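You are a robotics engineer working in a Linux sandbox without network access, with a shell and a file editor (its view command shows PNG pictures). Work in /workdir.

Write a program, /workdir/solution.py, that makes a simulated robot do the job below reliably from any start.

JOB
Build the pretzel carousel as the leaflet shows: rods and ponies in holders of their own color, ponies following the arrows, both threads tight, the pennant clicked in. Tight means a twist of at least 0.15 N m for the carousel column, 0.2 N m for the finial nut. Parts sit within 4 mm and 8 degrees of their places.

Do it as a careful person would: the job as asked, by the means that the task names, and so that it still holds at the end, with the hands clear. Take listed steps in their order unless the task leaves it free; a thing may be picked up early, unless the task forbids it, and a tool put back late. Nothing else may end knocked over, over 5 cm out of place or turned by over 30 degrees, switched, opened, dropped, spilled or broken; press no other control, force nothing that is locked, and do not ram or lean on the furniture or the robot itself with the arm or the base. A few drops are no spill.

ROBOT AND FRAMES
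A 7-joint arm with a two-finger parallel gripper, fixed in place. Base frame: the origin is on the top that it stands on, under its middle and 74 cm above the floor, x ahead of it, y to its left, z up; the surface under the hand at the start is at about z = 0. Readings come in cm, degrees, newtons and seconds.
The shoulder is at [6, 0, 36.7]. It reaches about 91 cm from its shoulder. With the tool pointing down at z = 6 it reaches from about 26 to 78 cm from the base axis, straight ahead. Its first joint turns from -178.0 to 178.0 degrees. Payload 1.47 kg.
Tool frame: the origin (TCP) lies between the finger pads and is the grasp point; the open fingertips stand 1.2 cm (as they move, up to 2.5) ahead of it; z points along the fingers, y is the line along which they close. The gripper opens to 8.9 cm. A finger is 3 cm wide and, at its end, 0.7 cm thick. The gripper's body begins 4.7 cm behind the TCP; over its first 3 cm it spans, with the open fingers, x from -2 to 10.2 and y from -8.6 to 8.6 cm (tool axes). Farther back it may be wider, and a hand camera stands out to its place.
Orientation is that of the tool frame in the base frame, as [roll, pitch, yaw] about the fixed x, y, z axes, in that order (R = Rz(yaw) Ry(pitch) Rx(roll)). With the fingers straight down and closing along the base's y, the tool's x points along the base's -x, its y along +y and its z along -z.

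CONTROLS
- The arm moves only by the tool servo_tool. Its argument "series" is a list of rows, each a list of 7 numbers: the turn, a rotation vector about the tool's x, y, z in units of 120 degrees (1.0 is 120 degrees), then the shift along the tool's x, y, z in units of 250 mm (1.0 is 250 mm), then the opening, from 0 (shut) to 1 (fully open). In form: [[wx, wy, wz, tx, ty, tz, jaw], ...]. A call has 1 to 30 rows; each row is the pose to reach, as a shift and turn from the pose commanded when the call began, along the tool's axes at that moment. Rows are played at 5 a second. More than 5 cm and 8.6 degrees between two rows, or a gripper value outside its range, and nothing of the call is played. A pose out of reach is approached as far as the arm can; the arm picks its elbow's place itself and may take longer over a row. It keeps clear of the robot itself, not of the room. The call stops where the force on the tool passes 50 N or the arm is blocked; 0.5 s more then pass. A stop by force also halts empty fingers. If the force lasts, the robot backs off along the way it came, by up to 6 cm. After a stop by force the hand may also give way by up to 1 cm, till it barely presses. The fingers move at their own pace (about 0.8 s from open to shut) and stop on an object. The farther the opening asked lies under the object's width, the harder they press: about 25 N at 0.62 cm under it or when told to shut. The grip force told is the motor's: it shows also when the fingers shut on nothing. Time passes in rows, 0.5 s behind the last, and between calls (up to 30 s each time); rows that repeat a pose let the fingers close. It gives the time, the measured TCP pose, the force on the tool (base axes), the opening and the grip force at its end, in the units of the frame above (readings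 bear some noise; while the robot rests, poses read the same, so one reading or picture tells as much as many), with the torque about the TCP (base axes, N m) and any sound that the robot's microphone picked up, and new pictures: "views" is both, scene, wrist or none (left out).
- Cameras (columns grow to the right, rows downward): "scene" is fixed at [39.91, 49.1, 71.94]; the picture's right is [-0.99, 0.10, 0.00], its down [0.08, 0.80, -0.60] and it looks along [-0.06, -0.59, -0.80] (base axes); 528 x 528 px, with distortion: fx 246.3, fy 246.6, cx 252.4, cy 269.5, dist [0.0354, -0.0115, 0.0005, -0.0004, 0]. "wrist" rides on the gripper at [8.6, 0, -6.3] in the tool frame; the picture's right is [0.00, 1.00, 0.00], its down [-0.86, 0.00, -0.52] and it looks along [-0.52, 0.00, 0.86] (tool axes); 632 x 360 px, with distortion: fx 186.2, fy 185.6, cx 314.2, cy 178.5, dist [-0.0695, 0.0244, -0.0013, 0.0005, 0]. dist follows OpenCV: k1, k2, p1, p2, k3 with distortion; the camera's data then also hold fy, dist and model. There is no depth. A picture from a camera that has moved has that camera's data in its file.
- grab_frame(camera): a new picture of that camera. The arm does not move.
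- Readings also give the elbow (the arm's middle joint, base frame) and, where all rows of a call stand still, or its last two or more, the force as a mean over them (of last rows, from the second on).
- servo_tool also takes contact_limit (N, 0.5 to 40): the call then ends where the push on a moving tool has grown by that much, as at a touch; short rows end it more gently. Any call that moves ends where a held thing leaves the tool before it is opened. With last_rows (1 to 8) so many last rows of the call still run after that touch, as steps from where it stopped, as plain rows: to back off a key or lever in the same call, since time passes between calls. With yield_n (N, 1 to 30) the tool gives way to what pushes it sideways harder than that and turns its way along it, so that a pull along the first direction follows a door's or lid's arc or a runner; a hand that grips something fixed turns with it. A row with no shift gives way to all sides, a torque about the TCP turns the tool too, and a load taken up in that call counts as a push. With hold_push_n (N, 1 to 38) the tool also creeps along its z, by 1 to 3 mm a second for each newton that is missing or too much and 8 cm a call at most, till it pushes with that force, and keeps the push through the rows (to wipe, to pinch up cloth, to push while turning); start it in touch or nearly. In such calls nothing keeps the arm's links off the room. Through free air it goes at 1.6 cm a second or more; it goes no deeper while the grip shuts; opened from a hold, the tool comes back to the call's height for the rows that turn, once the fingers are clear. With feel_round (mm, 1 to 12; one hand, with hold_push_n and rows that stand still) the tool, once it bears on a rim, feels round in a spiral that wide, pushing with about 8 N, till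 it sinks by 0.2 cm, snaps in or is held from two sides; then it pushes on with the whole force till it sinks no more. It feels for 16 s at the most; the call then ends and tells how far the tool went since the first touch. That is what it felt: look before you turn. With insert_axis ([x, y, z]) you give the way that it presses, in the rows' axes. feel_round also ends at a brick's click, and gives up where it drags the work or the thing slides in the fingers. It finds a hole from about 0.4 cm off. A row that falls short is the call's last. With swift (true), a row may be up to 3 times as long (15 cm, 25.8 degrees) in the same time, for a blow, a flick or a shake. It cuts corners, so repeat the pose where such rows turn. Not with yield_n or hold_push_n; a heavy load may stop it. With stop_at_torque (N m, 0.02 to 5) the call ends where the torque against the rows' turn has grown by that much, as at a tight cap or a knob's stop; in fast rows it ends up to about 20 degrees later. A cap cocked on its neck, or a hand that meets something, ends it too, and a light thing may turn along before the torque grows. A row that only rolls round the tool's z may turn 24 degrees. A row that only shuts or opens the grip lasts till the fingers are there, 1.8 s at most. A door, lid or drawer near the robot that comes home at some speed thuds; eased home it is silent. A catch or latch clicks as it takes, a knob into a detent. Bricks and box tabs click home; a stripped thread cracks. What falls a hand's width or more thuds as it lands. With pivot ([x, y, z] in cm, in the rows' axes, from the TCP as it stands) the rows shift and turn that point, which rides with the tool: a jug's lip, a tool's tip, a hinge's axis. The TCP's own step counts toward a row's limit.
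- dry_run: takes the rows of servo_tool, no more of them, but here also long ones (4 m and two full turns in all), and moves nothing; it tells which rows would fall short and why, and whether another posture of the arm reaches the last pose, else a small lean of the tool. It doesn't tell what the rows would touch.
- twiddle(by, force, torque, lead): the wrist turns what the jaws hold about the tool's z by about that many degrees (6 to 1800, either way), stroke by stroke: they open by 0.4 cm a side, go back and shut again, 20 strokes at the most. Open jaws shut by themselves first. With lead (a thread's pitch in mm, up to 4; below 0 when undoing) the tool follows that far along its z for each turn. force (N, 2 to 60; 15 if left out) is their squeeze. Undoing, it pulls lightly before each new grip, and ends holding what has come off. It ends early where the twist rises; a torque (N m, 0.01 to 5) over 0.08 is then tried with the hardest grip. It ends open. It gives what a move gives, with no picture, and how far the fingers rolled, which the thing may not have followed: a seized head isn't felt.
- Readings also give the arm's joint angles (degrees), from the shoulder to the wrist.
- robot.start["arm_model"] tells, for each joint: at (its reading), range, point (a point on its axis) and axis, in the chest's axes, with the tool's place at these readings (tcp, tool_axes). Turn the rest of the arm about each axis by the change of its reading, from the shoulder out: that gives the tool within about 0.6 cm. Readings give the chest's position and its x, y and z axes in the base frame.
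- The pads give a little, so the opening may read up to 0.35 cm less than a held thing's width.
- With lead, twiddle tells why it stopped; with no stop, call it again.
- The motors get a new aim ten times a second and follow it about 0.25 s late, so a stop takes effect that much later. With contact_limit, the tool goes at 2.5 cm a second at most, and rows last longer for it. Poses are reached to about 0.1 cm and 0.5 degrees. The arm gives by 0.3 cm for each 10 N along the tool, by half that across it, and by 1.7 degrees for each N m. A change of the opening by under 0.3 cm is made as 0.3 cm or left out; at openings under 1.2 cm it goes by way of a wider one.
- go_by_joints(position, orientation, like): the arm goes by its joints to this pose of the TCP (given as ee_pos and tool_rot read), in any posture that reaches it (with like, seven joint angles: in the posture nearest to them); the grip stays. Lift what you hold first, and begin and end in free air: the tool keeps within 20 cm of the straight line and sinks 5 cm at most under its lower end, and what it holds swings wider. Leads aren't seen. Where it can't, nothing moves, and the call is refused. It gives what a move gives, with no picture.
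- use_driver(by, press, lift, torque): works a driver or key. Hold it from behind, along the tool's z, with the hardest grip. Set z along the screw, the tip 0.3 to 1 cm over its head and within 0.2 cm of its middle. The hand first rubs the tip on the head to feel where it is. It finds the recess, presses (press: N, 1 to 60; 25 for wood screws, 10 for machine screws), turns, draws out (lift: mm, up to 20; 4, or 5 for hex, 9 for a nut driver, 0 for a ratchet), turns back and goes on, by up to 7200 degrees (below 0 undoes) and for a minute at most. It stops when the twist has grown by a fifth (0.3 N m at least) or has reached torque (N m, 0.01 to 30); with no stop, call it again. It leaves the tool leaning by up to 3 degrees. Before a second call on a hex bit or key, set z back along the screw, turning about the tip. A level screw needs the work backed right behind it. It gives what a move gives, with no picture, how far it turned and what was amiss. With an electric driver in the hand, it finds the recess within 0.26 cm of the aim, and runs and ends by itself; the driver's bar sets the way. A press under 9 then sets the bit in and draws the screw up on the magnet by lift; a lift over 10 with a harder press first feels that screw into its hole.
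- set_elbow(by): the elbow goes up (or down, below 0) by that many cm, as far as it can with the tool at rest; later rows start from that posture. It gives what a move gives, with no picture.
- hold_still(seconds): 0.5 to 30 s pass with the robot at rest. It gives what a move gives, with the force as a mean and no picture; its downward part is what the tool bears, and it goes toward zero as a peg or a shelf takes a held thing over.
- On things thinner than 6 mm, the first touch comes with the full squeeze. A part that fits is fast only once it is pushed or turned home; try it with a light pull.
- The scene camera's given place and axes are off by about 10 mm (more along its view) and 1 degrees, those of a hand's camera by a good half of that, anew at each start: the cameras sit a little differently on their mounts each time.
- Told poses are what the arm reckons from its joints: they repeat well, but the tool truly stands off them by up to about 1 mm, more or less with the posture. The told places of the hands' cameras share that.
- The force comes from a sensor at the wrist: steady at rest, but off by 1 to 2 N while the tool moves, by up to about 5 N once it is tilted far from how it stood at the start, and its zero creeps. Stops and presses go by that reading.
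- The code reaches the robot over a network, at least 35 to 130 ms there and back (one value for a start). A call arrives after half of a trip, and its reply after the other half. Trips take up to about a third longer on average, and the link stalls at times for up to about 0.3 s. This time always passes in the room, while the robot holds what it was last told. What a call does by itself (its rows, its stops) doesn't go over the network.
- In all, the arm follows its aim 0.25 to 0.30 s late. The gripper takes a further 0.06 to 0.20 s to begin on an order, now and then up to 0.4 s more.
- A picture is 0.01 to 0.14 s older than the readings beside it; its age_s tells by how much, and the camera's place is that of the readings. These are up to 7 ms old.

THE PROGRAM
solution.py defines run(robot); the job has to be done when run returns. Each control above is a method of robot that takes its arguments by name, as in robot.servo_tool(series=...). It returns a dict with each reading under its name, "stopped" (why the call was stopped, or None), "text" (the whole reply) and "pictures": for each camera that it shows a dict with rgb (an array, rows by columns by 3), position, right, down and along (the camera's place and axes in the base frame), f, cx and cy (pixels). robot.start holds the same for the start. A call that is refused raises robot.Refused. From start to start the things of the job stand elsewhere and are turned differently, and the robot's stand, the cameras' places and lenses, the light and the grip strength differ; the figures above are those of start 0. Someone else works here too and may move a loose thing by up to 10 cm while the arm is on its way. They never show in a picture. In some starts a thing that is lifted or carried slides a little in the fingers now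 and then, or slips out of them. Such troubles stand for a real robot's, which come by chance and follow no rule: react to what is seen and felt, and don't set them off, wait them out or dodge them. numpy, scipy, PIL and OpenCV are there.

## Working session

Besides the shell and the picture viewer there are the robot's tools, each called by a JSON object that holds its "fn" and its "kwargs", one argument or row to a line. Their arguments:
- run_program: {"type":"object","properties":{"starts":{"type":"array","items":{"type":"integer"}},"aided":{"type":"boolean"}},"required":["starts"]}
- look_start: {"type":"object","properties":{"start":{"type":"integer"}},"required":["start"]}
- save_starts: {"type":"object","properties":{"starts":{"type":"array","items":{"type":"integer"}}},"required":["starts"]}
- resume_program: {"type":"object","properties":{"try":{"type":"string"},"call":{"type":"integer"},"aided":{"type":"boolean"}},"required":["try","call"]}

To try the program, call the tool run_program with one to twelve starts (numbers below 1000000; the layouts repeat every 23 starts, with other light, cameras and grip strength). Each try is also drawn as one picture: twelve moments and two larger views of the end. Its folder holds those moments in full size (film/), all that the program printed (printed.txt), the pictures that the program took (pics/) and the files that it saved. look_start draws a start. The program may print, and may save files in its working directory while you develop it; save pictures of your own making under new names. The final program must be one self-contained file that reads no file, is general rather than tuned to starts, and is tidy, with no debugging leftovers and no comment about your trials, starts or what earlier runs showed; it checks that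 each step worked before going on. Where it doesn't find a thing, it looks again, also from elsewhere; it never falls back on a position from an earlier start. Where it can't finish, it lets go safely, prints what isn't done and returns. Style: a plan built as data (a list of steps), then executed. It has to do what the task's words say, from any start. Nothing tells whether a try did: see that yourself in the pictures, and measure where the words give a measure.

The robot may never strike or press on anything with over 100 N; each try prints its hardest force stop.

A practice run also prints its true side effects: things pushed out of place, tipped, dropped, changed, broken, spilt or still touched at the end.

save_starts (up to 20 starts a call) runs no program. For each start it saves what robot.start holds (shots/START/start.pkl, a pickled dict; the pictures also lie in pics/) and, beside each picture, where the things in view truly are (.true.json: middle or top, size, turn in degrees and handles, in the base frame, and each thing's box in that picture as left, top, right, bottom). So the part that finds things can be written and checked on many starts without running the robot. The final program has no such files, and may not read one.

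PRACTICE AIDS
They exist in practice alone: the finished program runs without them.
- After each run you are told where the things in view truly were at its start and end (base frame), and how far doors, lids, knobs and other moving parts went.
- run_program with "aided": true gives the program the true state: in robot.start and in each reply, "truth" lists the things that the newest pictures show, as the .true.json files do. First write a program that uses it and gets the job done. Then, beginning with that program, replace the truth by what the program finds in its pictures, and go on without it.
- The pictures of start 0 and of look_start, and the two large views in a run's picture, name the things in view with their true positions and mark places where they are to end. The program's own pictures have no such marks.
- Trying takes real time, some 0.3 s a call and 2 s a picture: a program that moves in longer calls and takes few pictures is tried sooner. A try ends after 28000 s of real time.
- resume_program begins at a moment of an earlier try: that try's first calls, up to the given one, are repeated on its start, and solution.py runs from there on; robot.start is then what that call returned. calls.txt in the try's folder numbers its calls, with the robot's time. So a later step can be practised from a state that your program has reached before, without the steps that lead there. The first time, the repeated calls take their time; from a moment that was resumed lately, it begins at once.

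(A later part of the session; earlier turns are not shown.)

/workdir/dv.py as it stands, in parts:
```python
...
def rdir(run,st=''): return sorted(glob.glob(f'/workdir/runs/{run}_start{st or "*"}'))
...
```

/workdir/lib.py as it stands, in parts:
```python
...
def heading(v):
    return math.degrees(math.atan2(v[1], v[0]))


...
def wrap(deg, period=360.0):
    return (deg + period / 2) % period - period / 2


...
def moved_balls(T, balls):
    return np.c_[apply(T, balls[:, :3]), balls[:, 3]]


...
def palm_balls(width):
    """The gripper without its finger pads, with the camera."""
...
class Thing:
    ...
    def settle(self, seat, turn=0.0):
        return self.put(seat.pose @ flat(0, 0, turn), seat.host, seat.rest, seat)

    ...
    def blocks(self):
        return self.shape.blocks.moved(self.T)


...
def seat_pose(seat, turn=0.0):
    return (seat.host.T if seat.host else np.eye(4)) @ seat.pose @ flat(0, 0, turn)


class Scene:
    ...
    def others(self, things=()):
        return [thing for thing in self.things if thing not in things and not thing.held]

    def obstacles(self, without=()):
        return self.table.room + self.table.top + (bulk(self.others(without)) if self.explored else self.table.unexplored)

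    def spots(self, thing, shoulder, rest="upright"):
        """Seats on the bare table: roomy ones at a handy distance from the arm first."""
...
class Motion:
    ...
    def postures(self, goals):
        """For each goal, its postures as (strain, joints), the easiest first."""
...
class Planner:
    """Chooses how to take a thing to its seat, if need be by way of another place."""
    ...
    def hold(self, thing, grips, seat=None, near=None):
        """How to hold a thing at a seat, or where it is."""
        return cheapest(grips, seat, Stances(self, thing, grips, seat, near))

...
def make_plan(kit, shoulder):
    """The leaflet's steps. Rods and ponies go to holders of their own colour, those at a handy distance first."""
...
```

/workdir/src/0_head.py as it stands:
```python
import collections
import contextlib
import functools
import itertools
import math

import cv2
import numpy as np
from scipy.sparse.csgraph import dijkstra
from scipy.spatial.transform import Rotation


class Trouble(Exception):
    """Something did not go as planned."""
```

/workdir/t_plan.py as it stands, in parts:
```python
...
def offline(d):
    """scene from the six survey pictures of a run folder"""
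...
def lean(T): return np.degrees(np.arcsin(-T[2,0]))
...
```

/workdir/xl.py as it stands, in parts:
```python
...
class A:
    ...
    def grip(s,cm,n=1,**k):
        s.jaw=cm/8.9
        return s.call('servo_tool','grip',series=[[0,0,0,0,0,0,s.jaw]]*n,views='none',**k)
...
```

```bash
cd /workdir && cat > t_x.py <<'EOF'
import sys; sys.argv=sys.argv[:1]
from t_why import *
kit,scene,eyes=offline(rdir('024','20')[0]); pl=Planner(eyes.motion,scene); M=eyes.motion; print(M.kin.limits.T)
plan=make_plan(kit,M.kin.shoulder); b=kit.base
site=next(scene.spots(b,M.kin.shoulder)); b.settle(site)
for s in plan:
    if s.thing.shape is PONY:
        G=[g for g in s.thing.shape.rests['upright'].grips]
        m=pl.hold(s.thing,G,s.seat); T=seat_pose(s.seat); out=heading(T[:3,3]-b.T[:3,3])
        print('rel %.0f'%wrap(out-heading(b.T[:3,3]-M.kin.shoulder)),m and (round(m.cost,1),round(lean(T@m.grip.pose)),m.stances[0].posture.round()))
        if not m:
            for g in G[:22]:
                tool=T@g.pose; B=scene.obstacles([s.thing])
                if abs(lean(tool))>10 and tool[:3,2]@(T[:3,3]-b.T[:3,3])<0:
                    pal=moved_balls(tool,np.r_[palm_balls(g.opening),palm_balls(g.width)]); print('  ',round(lean(tool)),len(M.postures([tool])[0]),'%.2f'%B.gap(pal),min(scene.others([s.thing]),key=lambda t:t.blocks().gap(pal)),end=';')
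            print()
    s.thing.settle(s.seat,0)
EOF
python t_x.py
```

```text
[[-175. -116. -175.   -3. -175.  -95. -175.]
 [ 175.  118.  175.  181.  175.  178.  175.]]
rel -123 None
   -45 8 -3.56 pink rod;   -30 9 -1.45 column;   -15 9 -2.43 column;   15 10 -1.32 white rod;   -38 8 -2.42 pink rod;   -22 8 -1.05 column;   -15 9 -1.59 column;   15 9 -2.58 white rod;   30 9 -3.53 rod guide;   45 7 -4.10 rod guide;   22 8 -3.10 pink rod;   38 7 -3.87 rod guide;
rel -63 None
   -45 4 -4.97 yellow pony;   -30 5 -2.82 column;   -15 9 -2.43 column;   15 10 -1.32 pink rod;   -38 4 -3.91 pink rod;   -22 7 -1.68 column;   -15 10 -1.59 column;   15 10 -4.46 pink rod;   30 7 -5.52 yellow pony;   45 7 -6.15 yellow pony;   22 9 -5.04 yellow pony;   38 7 -5.90 yellow pony;
rel -3 (np.float64(0.7), 22, array([-48.,  38.,   0.,  82.,   1.,  81.,   2.]))
rel 57 (np.float64(0.7), 22, array([-34.,  27.,   0., 101., -16.,  69., -35.]))
rel 117 (np.float64(0.7), 22, array([-30.,   3.,   0., 138., -35.,  40., -72.]))
rel 177 (np.float64(1.6), -38, array([-39.,  -6.,   0., 173.,  18., -26.,  -6.]))
```

```bash
cd /workdir && ls && ls src && cat mk.sh && wc -l src/*
```

```text
__pycache__
c1.py
c2.py
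cal007.pkl
dev.py
dv.py
ed.py
fake.py
geo.py
lib.py
m2.py
m3.py
m4.py
m5.py
m6.py
m7.py
m8.py
m9.py
meas.py
mk.sh
mont.py
mounts024.pkl
ov.py
pics
runs
shots
solution.py
src
start0
t_cal.py
t_col.py
t_find.py
t_ik.py
t_map.py
t_plan.py
t_scene.py
t_stock.py
t_survey.py
t_why.py
t_x.py
v
xl.py
0_head.py
a_kin.py
b_solids.py
c_view.py
d_body.py
e_table.py
f_shapes.py
g_fit.py
h_search.py
i_motion.py
j_arm.py
k_mover.py
l_eyes.py
m_plan.py
p_kit.py
cat src/0_head.py src/[a-y]_*.py > lib.py
   16 src/0_head.py
  153 src/a_kin.py
  153 src/b_solids.py
  104 src/c_view.py
   93 src/d_body.py
   52 src/e_table.py
  173 src/f_shapes.py
  182 src/g_fit.py
   93 src/h_search.py
  114 src/i_motion.py
   58 src/j_arm.py
   36 src/k_mover.py
  134 src/l_eyes.py
  206 src/m_plan.py
   46 src/p_kit.py
 1613 total
```

```bash
cd /workdir/src && cat 0_head.py a_kin.py b_solids.py c_view.py d_body.py
```

```text
import collections
import contextlib
import functools
import itertools
import math

import cv2
import numpy as np
from scipy.sparse.csgraph import dijkstra
from scipy.spatial.transform import Rotation


class Trouble(Exception):
    """Something did not go as planned."""


# ---------------------------------------------------------------- frames

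UP = np.array([0.0, 0.0, 1.0])


def rot(axis, deg):
    """Rotation matrix about 'x', 'y' or 'z'."""
    c, s = math.cos(math.radians(deg)), math.sin(math.radians(deg))
    if axis == "x":
        return np.array([[1, 0, 0], [0, c, -s], [0, s, c]])
    if axis == "y":
        return np.array([[c, 0, s], [0, 1, 0], [-s, 0, c]])
    return np.array([[c, -s, 0], [s, c, 0], [0, 0, 1]])


def frame(p=(0, 0, 0), R=None):
    T = np.eye(4)
    T[:3, 3] = p
    if R is not None:
        T[:3, :3] = R
    return T


def flat(x, y, yaw=0.0, z=0.0):
    """Frame of something that stands upright."""
    return frame((x, y, z), rot("z", yaw))


def inv(T):
    return frame(-T[:3, :3].T @ T[:3, 3], T[:3, :3].T)


def apply(T, P):
    return np.asarray(P, float) @ T[:3, :3].T + T[:3, 3]


def shifted(T, d):
    return frame(T[:3, 3] + d, T[:3, :3])


def heading(v):
    return math.degrees(math.atan2(v[1], v[0]))


def yaw_of(T):
    return heading(T[:3, 0])


def wrap(deg, period=360.0):
    return (deg + period / 2) % period - period / 2


def polar(r, deg, z=0.0):
    return np.array([r * math.cos(math.radians(deg)), r * math.sin(math.radians(deg)), z])


def norm(v):
    return float(np.linalg.norm(v))


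def turn_between(A, B):
    """Angle between two frames, in degrees."""
    return math.degrees(math.acos(np.clip((np.trace(A[:3, :3].T @ B[:3, :3]) - 1) / 2, -1, 1)))


def blend(A, B, t):
    w = Rotation.from_matrix(A[:3, :3].T @ B[:3, :3]).as_rotvec()
    return frame(A[:3, 3] + t * (B[:3, 3] - A[:3, 3]), A[:3, :3] @ Rotation.from_rotvec(t * w).as_matrix())


def hand_pose(p, side, lean=0.0):
    """Tool frame at p. The camera stands toward the heading 'side'; lean > 0 tips the hand toward it."""
    return frame(p, rot("z", side) @ rot("y", lean) @ np.diag([1.0, -1.0, -1.0]))


# ---------------------------------------------------------------- kinematics

class Kinematics:
    """Batched forward and inverse kinematics from the robot's own arm model."""

    def __init__(self, start):
        model = start["arm_model"]
        chest = np.array(start["chest position"], float)
        self.limits = np.array(model["range"], float)
        self.axes = np.array(model["axis"], float)
        self.axes /= np.linalg.norm(self.axes, axis=1, keepdims=True)
        self.points = np.array(model["point"], float) + chest
        u, _, vt = np.linalg.svd(np.array(model["tool_axes"], float).T)
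        self.tool = frame(np.array(model["tcp"], float) + chest, u @ vt)
        links = self.links(-np.array([model["at"]], float))[0]
        self.axes = np.einsum("jab,jb->ja", links[:, :3, :3], self.axes)
        self.points = np.einsum("jab,jb->ja", links[:, :3, :3], self.points) + links[:, :3, 3]
        self.tool = links[6] @ self.tool
        self.shoulder = self.points[0]

    def links(self, Q):
        """Motion of each link from the posture with all joints at zero: (n, 7, 4, 4)."""
        a = np.radians(Q)[..., None, None]
        K = np.cross(np.eye(3)[None], self.axes[:, None, :])
        R = np.eye(3) + np.sin(a) * K + (1 - np.cos(a)) * (K @ K)
        T = np.zeros((len(Q), 7, 4, 4))
        T[..., :3, :3] = R
        T[..., :3, 3] = self.points - (R @ self.points[..., None])[..., 0]
        T[..., 3, 3] = 1
        for j in range(1, 7):
            T[:, j] = T[:, j - 1] @ T[:, j]
        return T

    def forward(self, Q):
        return self.links(np.atleast_2d(Q))[:, 6] @ self.tool

    def refine(self, Q, goals, rounds=14):
        """Newton steps toward the goals with the upper arm's roll (joint 3) held; gives postures and success."""
        Q = np.array(Q, float)
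        free = [0, 1, 3, 4, 5, 6]
        error = np.zeros(len(Q))
        todo = np.arange(len(Q))
        for _ in range(rounds):
            L = self.links(Q[todo])
            T = L[:, 6] @ self.tool
            G = goals[todo]
            e = np.c_[G[:, :3, 3] - T[:, :3, 3],
                      20 * Rotation.from_matrix(G[:, :3, :3] @ T[:, :3, :3].transpose(0, 2, 1)).as_rotvec()]
            error[todo] = np.linalg.norm(e, axis=1)
            left = error[todo] > 0.02
            if not left.any():
                break
            todo, L, T, e = todo[left], L[left], T[left], e[left]
            w = (L[..., :3, :3] @ self.axes[..., None])[..., 0]
            o = (L[..., :3, :3] @ self.points[..., None])[..., 0] + L[..., :3, 3]
            J = np.concatenate([np.cross(w, T[:, None, :3, 3] - o), 20 * w], axis=2)[:, free]
            step = np.linalg.solve(J @ J.transpose(0, 2, 1) + 0.5 * np.eye(6), J @ e[..., None])[..., 0]
            step *= np.minimum(1, 0.6 / (np.abs(step).max(axis=1, keepdims=True) + 1e-9))
            Q[np.ix_(todo, free)] += np.degrees(step)
        return Q, error < 0.05

    def solve(self, goals, roll=0.0, flip=0):
        """Postures with the elbow up that reach the goals; flip = 1 or -1 turns the wrist over."""
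        goals = np.asarray(goals)
        d = goals[:, :3, 3] - 18 * goals[:, :3, 2] - self.shoulder
        Q = np.tile([0.0, 15.0, roll, 110.0, 150.0 * flip, -50.0 if flip else 55.0, 0.0], (len(goals), 1))
        Q[:, 0] = np.degrees(np.arctan2(d[:, 1], d[:, 0])) - roll
        M = self.forward(Q)[:, :3, :3].transpose(0, 2, 1) @ goals[:, :3, :3]
        Q[:, 6] = np.degrees(np.arctan2(M[:, 1, 0] - M[:, 0, 1], M[:, 0, 0] + M[:, 1, 1]))
        Q, ok = self.refine(Q, goals, 25)
        Q[:, [0, 1, 4, 5, 6]] = wrap(Q[:, [0, 1, 4, 5, 6]])
        return Q, ok

    def slack(self, Q):
        """Degrees left to each joint's nearer limit."""
        return np.minimum(Q - self.limits[:, 0], self.limits[:, 1] - Q)


# ---------------------------------------------------------------- solids

class Blocks:
    """Boxes and cylinders, for distances and lines of sight. A size is (half x, half y, half z, radius)."""

    def __init__(self, poses=(), sizes=()):
        self.poses = np.array(poses, float).reshape(-1, 4, 4)
        self.sizes = np.array(sizes, float).reshape(-1, 4)

    def __add__(self, other):
        return Blocks(np.r_[self.poses, other.poses], np.r_[self.sizes, other.sizes])

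    def moved(self, T):
        return Blocks(T @ self.poses, self.sizes)

    def local(self, P):
        return (P[None] - self.poses[:, None, :3, 3]) @ self.poses[:, :3, :3]

    def distances(self, P):
        """Signed distance from each block to each point."""
        q = np.abs(self.local(P)) - self.sizes[:, None, :3]
        side = (np.hypot(np.maximum(q[..., 0], 0), np.maximum(q[..., 1], 0))
                + np.minimum(np.maximum(q[..., 0], q[..., 1]), 0) - self.sizes[:, 3:])
        return np.hypot(np.maximum(side, 0), np.maximum(q[..., 2], 0)) + np.minimum(np.maximum(side, q[..., 2]), 0)

    def nearest(self, P):
        """Distance from each of many points to the nearest block."""
        return functools.reduce(np.minimum, (Blocks(*block).distances(P)[0] for block in zip(self.poses, self.sizes)))

    def gap(self, balls, far=6.0):
        """Least distance to any of the balls (x, y, z, radius), told up to 'far'."""
        if not len(self.poses) or not len(balls):
            return far
        middle = balls[:, :3].mean(axis=0)
        spread = (np.linalg.norm(balls[:, :3] - middle, axis=1) + balls[:, 3]).max()
        near = self.distances(middle[None])[:, 0] < spread + far
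        if not near.any():
            return far
        return min(far, float((Blocks(self.poses[near], self.sizes[near]).distances(balls[:, :3]) - balls[:, 3]).min()))

    def balls(self):
        """Balls that fill the blocks well enough to keep them off other things."""
        balls = []
        for T, (hx, hy, hz, radius) in zip(self.poses, self.sizes):
            r = max(0.35, min(hx + radius, hy + radius, hz))
            pitch = 1.2 * max(r, 0.8)
            xs, ys, zs = (np.linspace(-1, 1, math.ceil(2 * max(h - r, 0) / pitch) + 1) * max(h - r, 0) for h in (hx, hy, hz))
            plan = [(x, y, 0) for x in xs for y in ys]
            for rho in np.arange(radius - r, 0.1, -2.5 * pitch):
                plan += list(ring(rho, 0, math.ceil(2 * np.pi * rho / pitch)))
            balls += [(*apply(T, p + z * UP), r) for p in plan for z in zs]
        return np.array(balls)

    def hides(self, eye, P, grow=0.0):
        """Which points lie behind a block, seen from the eye."""
        if not len(self.poses):
            return np.zeros(len(P), bool)
        o = self.local(eye[None])
        d = self.local(P) - o
        d = np.where(np.abs(d) < 1e-9, 1e-9, d)
        radius = self.sizes[:, 3:]
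        half = np.maximum(self.sizes[:, None, :3] + np.c_[radius, radius, 0 * radius][:, None] + grow, 0.01)
        t0, t1 = (-half - o) / d, (half - o) / d
        enter, leave = np.minimum(t0, t1).max(axis=2), np.maximum(t0, t1).min(axis=2)
        a = (d[..., :2] ** 2).sum(axis=2)
        b = (d[..., :2] * o[..., :2]).sum(axis=2)
        root = b * b - a * ((o[..., :2] ** 2).sum(axis=2) - (radius + grow) ** 2)
        reach = np.sqrt(np.maximum(root, 0))
        enter = np.where(radius > 0, np.maximum(enter, (-b - reach) / a), enter)
        leave = np.where(radius > 0, np.minimum(leave, (-b + reach) / a), leave)
        return ((enter < leave) & (enter < 1) & (leave > 0)).any(axis=0)


def box(x0, x1, y0, y1, z0, z1, T=np.eye(4)):
    return Blocks([T @ frame(((x0 + x1) / 2, (y0 + y1) / 2, (z0 + z1) / 2))],
                  [(abs(x1 - x0) / 2, abs(y1 - y0) / 2, abs(z1 - z0) / 2, 0)])


def cylinder(r, z0, z1, T=np.eye(4)):
    return Blocks([T @ frame((0, 0, (z0 + z1) / 2))], [(0, 0, abs(z1 - z0) / 2, r)])


def rectangle(hx, hy):
    return [(-hx, -hy), (hx, -hy), (hx, hy), (-hx, hy)]


def ring(r, z, count, first=0.0):
    return np.array([polar(r, first + 360 * k / count, z) for k in range(count)])


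def spaced(a, b, pitch, trim=0.0):
    """Evenly spread points between a and b, away from both ends."""
    a, b = np.asarray(a, float), np.asarray(b, float)
    length = norm(b - a)
    n = max(1, round((length - 2 * trim) / pitch))
    return a + np.outer((trim + (np.arange(n) + 0.5) / n * max(length - 2 * trim, 0)) / max(length, 2 * trim), b - a)


class Lathe:
    """A turned shape. Its profile (r, z) runs with the material on its left, so from the bottom up on the outside."""

    def __init__(self, profile, T=np.eye(4), pitch=0.3):
        self.T, self.pitch = T, pitch
        self.profile = np.array(profile, float)
        d = np.diff(self.profile, axis=0)
        self.normals = np.c_[d[:, 1], -d[:, 0]] / np.linalg.norm(d, axis=1, keepdims=True)

    def outline(self, eye):
        """Rows of (point, tangent, outward direction) where the shape's outline is seen from the eye."""
        rows = [np.zeros((0, 9))]
        for (r, z), n0, n1 in zip(self.profile[1:-1], self.normals[:-1], self.normals[1:]):
            if n0[0] * n1[1] - n0[1] * n1[0] < 0.05:
                continue
            a = np.linspace(0, 2 * np.pi, max(12, round(2 * np.pi * r / self.pitch)), endpoint=False)
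            out = np.c_[np.cos(a), np.sin(a), 0 * a]
            P = r * out + z * UP
            N0, N1 = n0[0] * out + n0[1] * UP, n1[0] * out + n1[1] * UP
            seen = ((eye - P) * N0).sum(axis=1) * ((eye - P) * N1).sum(axis=1) < 0
            rows.append(np.c_[P, np.cross(UP, out), N0 + N1][seen])
        for a, b, n in zip(self.profile[:-1], self.profile[1:], self.normals):
            cosine = (n @ a - n[1] * eye[2]) / max(n[0] * math.hypot(eye[0], eye[1]), 1e-9)
            if n[0] > 0.1 and abs(cosine) < 1 and norm(b - a) > 0.3:
                for sign in (-1, 1):
                    out = polar(1, heading(eye) + sign * math.degrees(math.acos(cosine)))
                    A, B = a[0] * out + a[1] * UP, b[0] * out + b[1] * UP
                    P = spaced(A, B, self.pitch, 0.08)
                    rows.append(np.c_[P, np.tile(np.r_[B - A, n[0] * out + n[1] * UP], (len(P), 1))])
        return np.concatenate(rows)


class Prism:
    """A polygon (counter-clockwise; clockwise for a hole) drawn out from z0 to z1. With z0 == z1 it is paint."""

    def __init__(self, polygon, z0, z1, T=np.eye(4), pitch=0.3, faces=(1,)):
        self.T = T
        corners = np.c_[np.array(polygon, float), np.zeros(len(polygon))]
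        self.paint = z0 == z1
        rows = []
        for a, b in zip(corners, np.roll(corners, -1, axis=0)):
            side = np.cross(b - a, UP) / norm(b - a)
            for face in faces if norm(b - a) > 0.25 else ():
                P = spaced(a, b, pitch, 0.1) + (z1 if face > 0 else z0) * UP
                rows.append(np.c_[P, np.tile(np.r_[b - a, side, face * UP], (len(P), 1))])
        self.rows = np.concatenate(rows)

    def outline(self, eye):
        P, along, side, cap = np.split(self.rows, 4, axis=1)
        sees_side, sees_cap = ((eye - P) * side).sum(axis=1) > 0, ((eye - P) * cap).sum(axis=1) > 0
        if self.paint:
            return np.c_[P, along, side][sees_cap]
        return np.c_[P, along, side + cap][sees_side != sees_cap]


# ---------------------------------------------------------------- pictures

ROD_COLOURS = ("pink", "white")
PONY_COLOURS = ("blue", "yellow", "purple")

# Relative to the table top: the two ends of a stretch in (greenness, blueness), and bounds of lightness.
COLOURS = {"table": ((0.0, 0.02), (-0.015, -0.05), -9, 9),
           "white": ((-0.11, -0.08), (-0.16, -0.21), -0.15, 9),
           "pink": ((-0.27, -0.2), (-0.48, -0.33), -0.5, 9),
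           "brown": ((-0.15, -0.25), (-0.17, -0.47), -9, -0.25),
           "wood": ((-0.05, -0.3), (-0.05, -0.43), -0.7, 9),
           "yellow": ((0.02, -0.43), (0.32, -0.85), -9, 9),
           "blue": ((-0.11, 0.04), (-0.07, 0.2), -9, 9),
           "purple": ((-0.3, -0.08), (-0.48, -0.04), -9, 9),
           "green": ((0.12, 0.03), (0.45, 0.35), -9, 9),
           "dark": ((-0.13, -0.1), (-0.15, -0.15), -9, -0.7)}
MIXED = {"candy": ROD_COLOURS, "paint": PONY_COLOURS, "brass": ("yellow",)}


def likenesses(tone):
    """From 0 to 1 for each named colour: how well tones, taken relative to the table's, agree with it."""
    apart = {}
    for colour, (a, b, darkest, lightest) in COLOURS.items():
        d, stretch = tone[..., :2] - np.float32(a), np.float32(b) - np.float32(a)
        d -= np.clip(d @ stretch / (stretch @ stretch), 0, 1)[..., None] * stretch
        beyond = np.maximum(0, np.maximum(darkest - tone[..., 2], tone[..., 2] - lightest))
        apart[colour] = (d[..., 0] ** 2 + d[..., 1] ** 2) / 0.045 ** 2 + (beyond / 0.12) ** 2
    nearest = np.min(list(apart.values()), axis=0)
    likeness = {colour: np.exp(0.44 * nearest - 0.5 * d) for colour, d in apart.items()}
    return likeness | {name: np.max([likeness[c] for c in colours], axis=0) for name, colours in MIXED.items()}


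def tones(rgb):
    """Greenness, blueness and lightness, as logarithms."""
    r, g, b = np.moveaxis(np.log(rgb + 4), -1, 0)
    return np.stack([g - (r + b) / 2, (b - r) / 2, (r + g + b) / 3], axis=-1)


def is_teal(tone):
    return (tone[..., 0] > 0.06) & (tone[..., 0] < 0.25) & (tone[..., 1] > 0) & (tone[..., 1] < 0.3)


class View:
    """One picture with its camera, and the blocks of the gripper and its load that stand in it."""

    def __init__(self, picture, mount=np.eye(4), gripper=Blocks(), load=Blocks(), teal_before=(0.13, 0.11, 4.85)):
        self.rgb = np.asarray(picture["rgb"])
        u, _, vt = np.linalg.svd(np.array([picture["right"], picture["down"], picture["along"]], float).T)
        self.told = frame(picture["position"], u @ vt)
        self.T = self.told @ mount
        self.focal = np.array([picture["f"], picture.get("fy", picture["f"])], float)
        self.centre = np.array([picture["cx"], picture["cy"]], float)
        self.dist = np.array(picture.get("dist", np.zeros(5)), float)
        self.gripper, self.hand = gripper, gripper + load
        self.smooth = cv2.GaussianBlur(np.float32(self.rgb), (0, 0), 0.6)
        tone = tones(self.smooth)
        teal = is_teal(tone)
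        self.teal = np.median(tone[teal], axis=0) if teal.mean() > 0.05 else teal_before
        self.tone = (tone - self.teal).astype(np.float32)

    @property
    def eye(self):
        return self.T[:3, 3]

    def colours(self):
        return {colour: np.uint8(255 * likeness) for colour, likeness in likenesses(self.tone).items()}

    def likeness(self, colour):
        return self.colours[colour] / np.float32(255)

    def project(self, P, T=None):
        """Pixels of the points; far outside the picture for what lies behind or beside the camera."""
        q = apply(inv(self.T if T is None else T), P)
        depth = np.maximum(q[..., 2], 1e-3)
        x, y = np.clip(q[..., 0] / depth, -2.4, 2.4), np.clip(q[..., 1] / depth, -1.6, 1.6)
        k1, k2, p1, p2, k3 = self.dist[:5]
        r2 = x * x + y * y
        gain = 1 + r2 * (k1 + r2 * (k2 + r2 * k3))
        uv = np.stack([x * gain + 2 * p1 * x * y + p2 * (r2 + 2 * x * x),
                       y * gain + p1 * (r2 + 2 * y * y) + 2 * p2 * x * y], axis=-1) * self.focal + self.centre
        return np.where(((q[..., 2] > 1e-3) & (np.abs(x) < 2.4) & (np.abs(y) < 1.6))[..., None], uv, -1e3)

    def inside(self, uv, border=3):
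        rows, columns = self.rgb.shape[:2]
        return ((uv >= border) & (uv < np.array([columns, rows]) - 1 - border)).all(axis=-1)

    def rays(self, uv):
        camera = np.array([[self.focal[0], 0, self.centre[0]], [0, self.focal[1], self.centre[1]], [0, 0, 1]])
        n = cv2.undistortPointsIter(np.asarray(uv, float).reshape(-1, 1, 2), camera, self.dist, None, None,
                                    (cv2.TERM_CRITERIA_COUNT, 20, 0)).reshape(-1, 2)
        return np.c_[n, np.ones(len(n))] @ self.T[:3, :3].T


def sample(image, uv):
    """Values of an image at the pixels uv (any shape), interpolated."""
    flat_uv = uv.reshape(-1, 2).astype(np.float32)
    n = len(flat_uv)
    padded = np.zeros((n // 1000 + 1, 1000, 2), np.float32)
    padded.reshape(-1, 2)[:n] = flat_uv
    out = cv2.remap(image, padded, None, cv2.INTER_LINEAR, borderMode=cv2.BORDER_REPLICATE)
    return out.reshape((-1,) + image.shape[2:])[:n].reshape(uv.shape[:-1] + image.shape[2:])


# ---------------------------------------------------------------- the robot's body

FULL_OPENING = 8.9
CAMERA_PLACE = np.array([8.6, 0.0, -6.3])
CAMERA_LOOK = np.array([-0.5155, 0.0, 0.8569])

# Tubes round the links with all joints at zero: link, one end, other end, radius.
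ARM_TUBES = [(0, (6, -1.5, 37), (6, 0, 28), 5.6),
             (1, (6, 8.5, 37), (6, 8.5, 49), 5.2), (1, (6, 8.5, 49), (6, -1.5, 49), 5.2),
             (2, (6, 0, 55), (11.3, 0, 66), 5.0), (2, (11.3, 3, 66), (11.3, -3, 66), 5.0),
             (3, (11.3, -6.5, 66), (3.5, -6.5, 75), 4.6), (3, (3.5, -6.5, 75), (3.5, 2.5, 75), 4.8),
             (4, (3.5, 0, 81), (3.5, 1, 88), 4.8), (4, (3.5, 1, 88), (3.5, 4, 100.3), 4.2),
             (5, (3.5, -1, 100.3), (-4.1, 0, 99), 4.4), (5, (-4.1, 0, 100), (-4.1, 0, 108), 4.2)]

# The robot's stand: plate, pedestal, the arm's foot and the camera pole.
STAND = (box(-14.5, 14.5, -13.5, 23.5, 7.5, 10.2) + cylinder(11.0, 0, 8) + cylinder(6.4, 10, 12, flat(6, 0))
         + cylinder(5.2, 12, 26, flat(6, 0)) + box(-5, 2, -3.5, 3.5, 10, 18) + cylinder(4.0, 10, 200, flat(-10, 19)))


def tip_reach(width):
    """How far the fingertips stand ahead of the TCP at this opening."""
    return math.sqrt(5.5 ** 2 - (width / 2 - 0.9) ** 2) - 2.99


def string(a, b, radius, pitch):
    """Balls from a to b."""
    a, b = np.asarray(a, float), np.asarray(b, float)
    P = np.linspace(a, b, max(2, math.ceil(norm(b - a) / pitch) + 1))
    return np.c_[P, np.full(len(P), radius)]


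def moved_balls(T, balls):
    return np.c_[apply(T, balls[:, :3]), balls[:, 3]]


def knuckle(width):
    """Where a finger is hinged, and the elbow of the link that carries it (y, z in the tool frame)."""
    hinge = np.array([width / 2 + 2.6, tip_reach(width) - 6.1])
    root = np.array([3.5, -9.1])
    along = (hinge - root) / 5.5
    return hinge, root + 4.5 * along + 2.15 * np.array([along[1], -along[0]]), root


@functools.lru_cache(maxsize=None)
def finger_balls(width):
    tip, inner = tip_reach(width), width / 2
    balls = [string((x, inner + 0.35, tip - 0.35), (x, inner + 0.35, tip - 3.6), 0.35, 0.6)
             for x in (-1.15, -0.4, 0.4, 1.15)]
    balls += [string((x, inner + 0.85, tip - 1.5), (x, inner + 1.1, tip - 3.8), 0.55, 0.7) for x in (-0.6, 0.6)]
    balls = np.concatenate(balls)
    return np.r_[balls, balls * (1, -1, 1, 1)]


@functools.lru_cache(maxsize=None)
def palm_balls(width):
    """The gripper without its finger pads, with the camera."""
    hinge, elbow, root = knuckle(width)
    balls = [string((0, *hinge), (0, *elbow), 0.85, 0.9), string((0, *elbow), (0, *root), 0.85, 0.9)]
    for x in (-0.65, 0.65):
        balls += [string((x, width / 2 + 1.3, hinge[1] + 1.8), (x, *hinge), 0.8, 0.9),
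                  string((x, width / 2 + 1.1, hinge[1] + 1.5), (x, 2.0, -7.0), 0.7, 1.0)]
    balls += [string((x, 0.5, -5.6), (x, 4.3, -5.6), 0.95, 1.0) for x in (-1.35, 0, 1.35)]
    balls += [string((x, 0.8, z), (x, y, z), r, 1.6) for side in (-1, 1)
              for x, y, z, r in ((0.9 * side, 3.7, -7.4, 1.7), (1.0 * side, 3.2, -10, 2.2), (1.0 * side, 2.2, -13, 2.8))]
    balls += [string((-4.4, y, -9.3), (-4.4, y, -11.5), 1.5, 1.1) for y in (0.7, 2.0)]
    balls = np.concatenate(balls)
    camera = np.r_[[[9.5, 0, -8.2, 2.5]], string((8, 0, -9.6), (3.5, 0, -13.2), 1.0, 1.2)]
    return np.r_[balls, balls * (1, -1, 1, 1), camera]


def hand_blocks(width):
    """What of the gripper stands in its own camera's picture (tool frame)."""
    tip = tip_reach(width)
    hinge, elbow, _ = knuckle(width)
    blocks = box(-2.4, 2.4, -5.4, 5.4, -15, -4.6)
    for s in (-1, 1):
        blocks += box(-1.5, 1.5, s * width / 2, s * (width / 2 + 0.8), tip - 1.2, tip)
        blocks += box(-1.5, 1.5, s * width / 2, s * (width / 2 + 1.5), tip - 4.0, tip - 0.9)
        blocks += box(-1.5, 1.5, s * min(width / 2, 1.2), s * (elbow[0] + 0.8), -9, hinge[1] + 1.4)
        blocks += box(-1.5, 1.5, s * width / 2, s * (hinge[0] + 0.4), hinge[1], tip - 3.6)
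    return blocks


ARM_BALLS = np.concatenate([string(a, b, r, 3.5) for _, a, b, r in ARM_TUBES])
ARM_LINKS = np.concatenate([[link] * len(string(a, b, r, 3.5)) for link, a, b, r in ARM_TUBES])


def arm_balls(links):
    """Balls round the arm, given one posture's link motions."""
    L = links[ARM_LINKS]
    return np.c_[(L[:, :3, :3] @ ARM_BALLS[:, :3, None])[..., 0] + L[:, :3, 3], ARM_BALLS[:, 3]]
```

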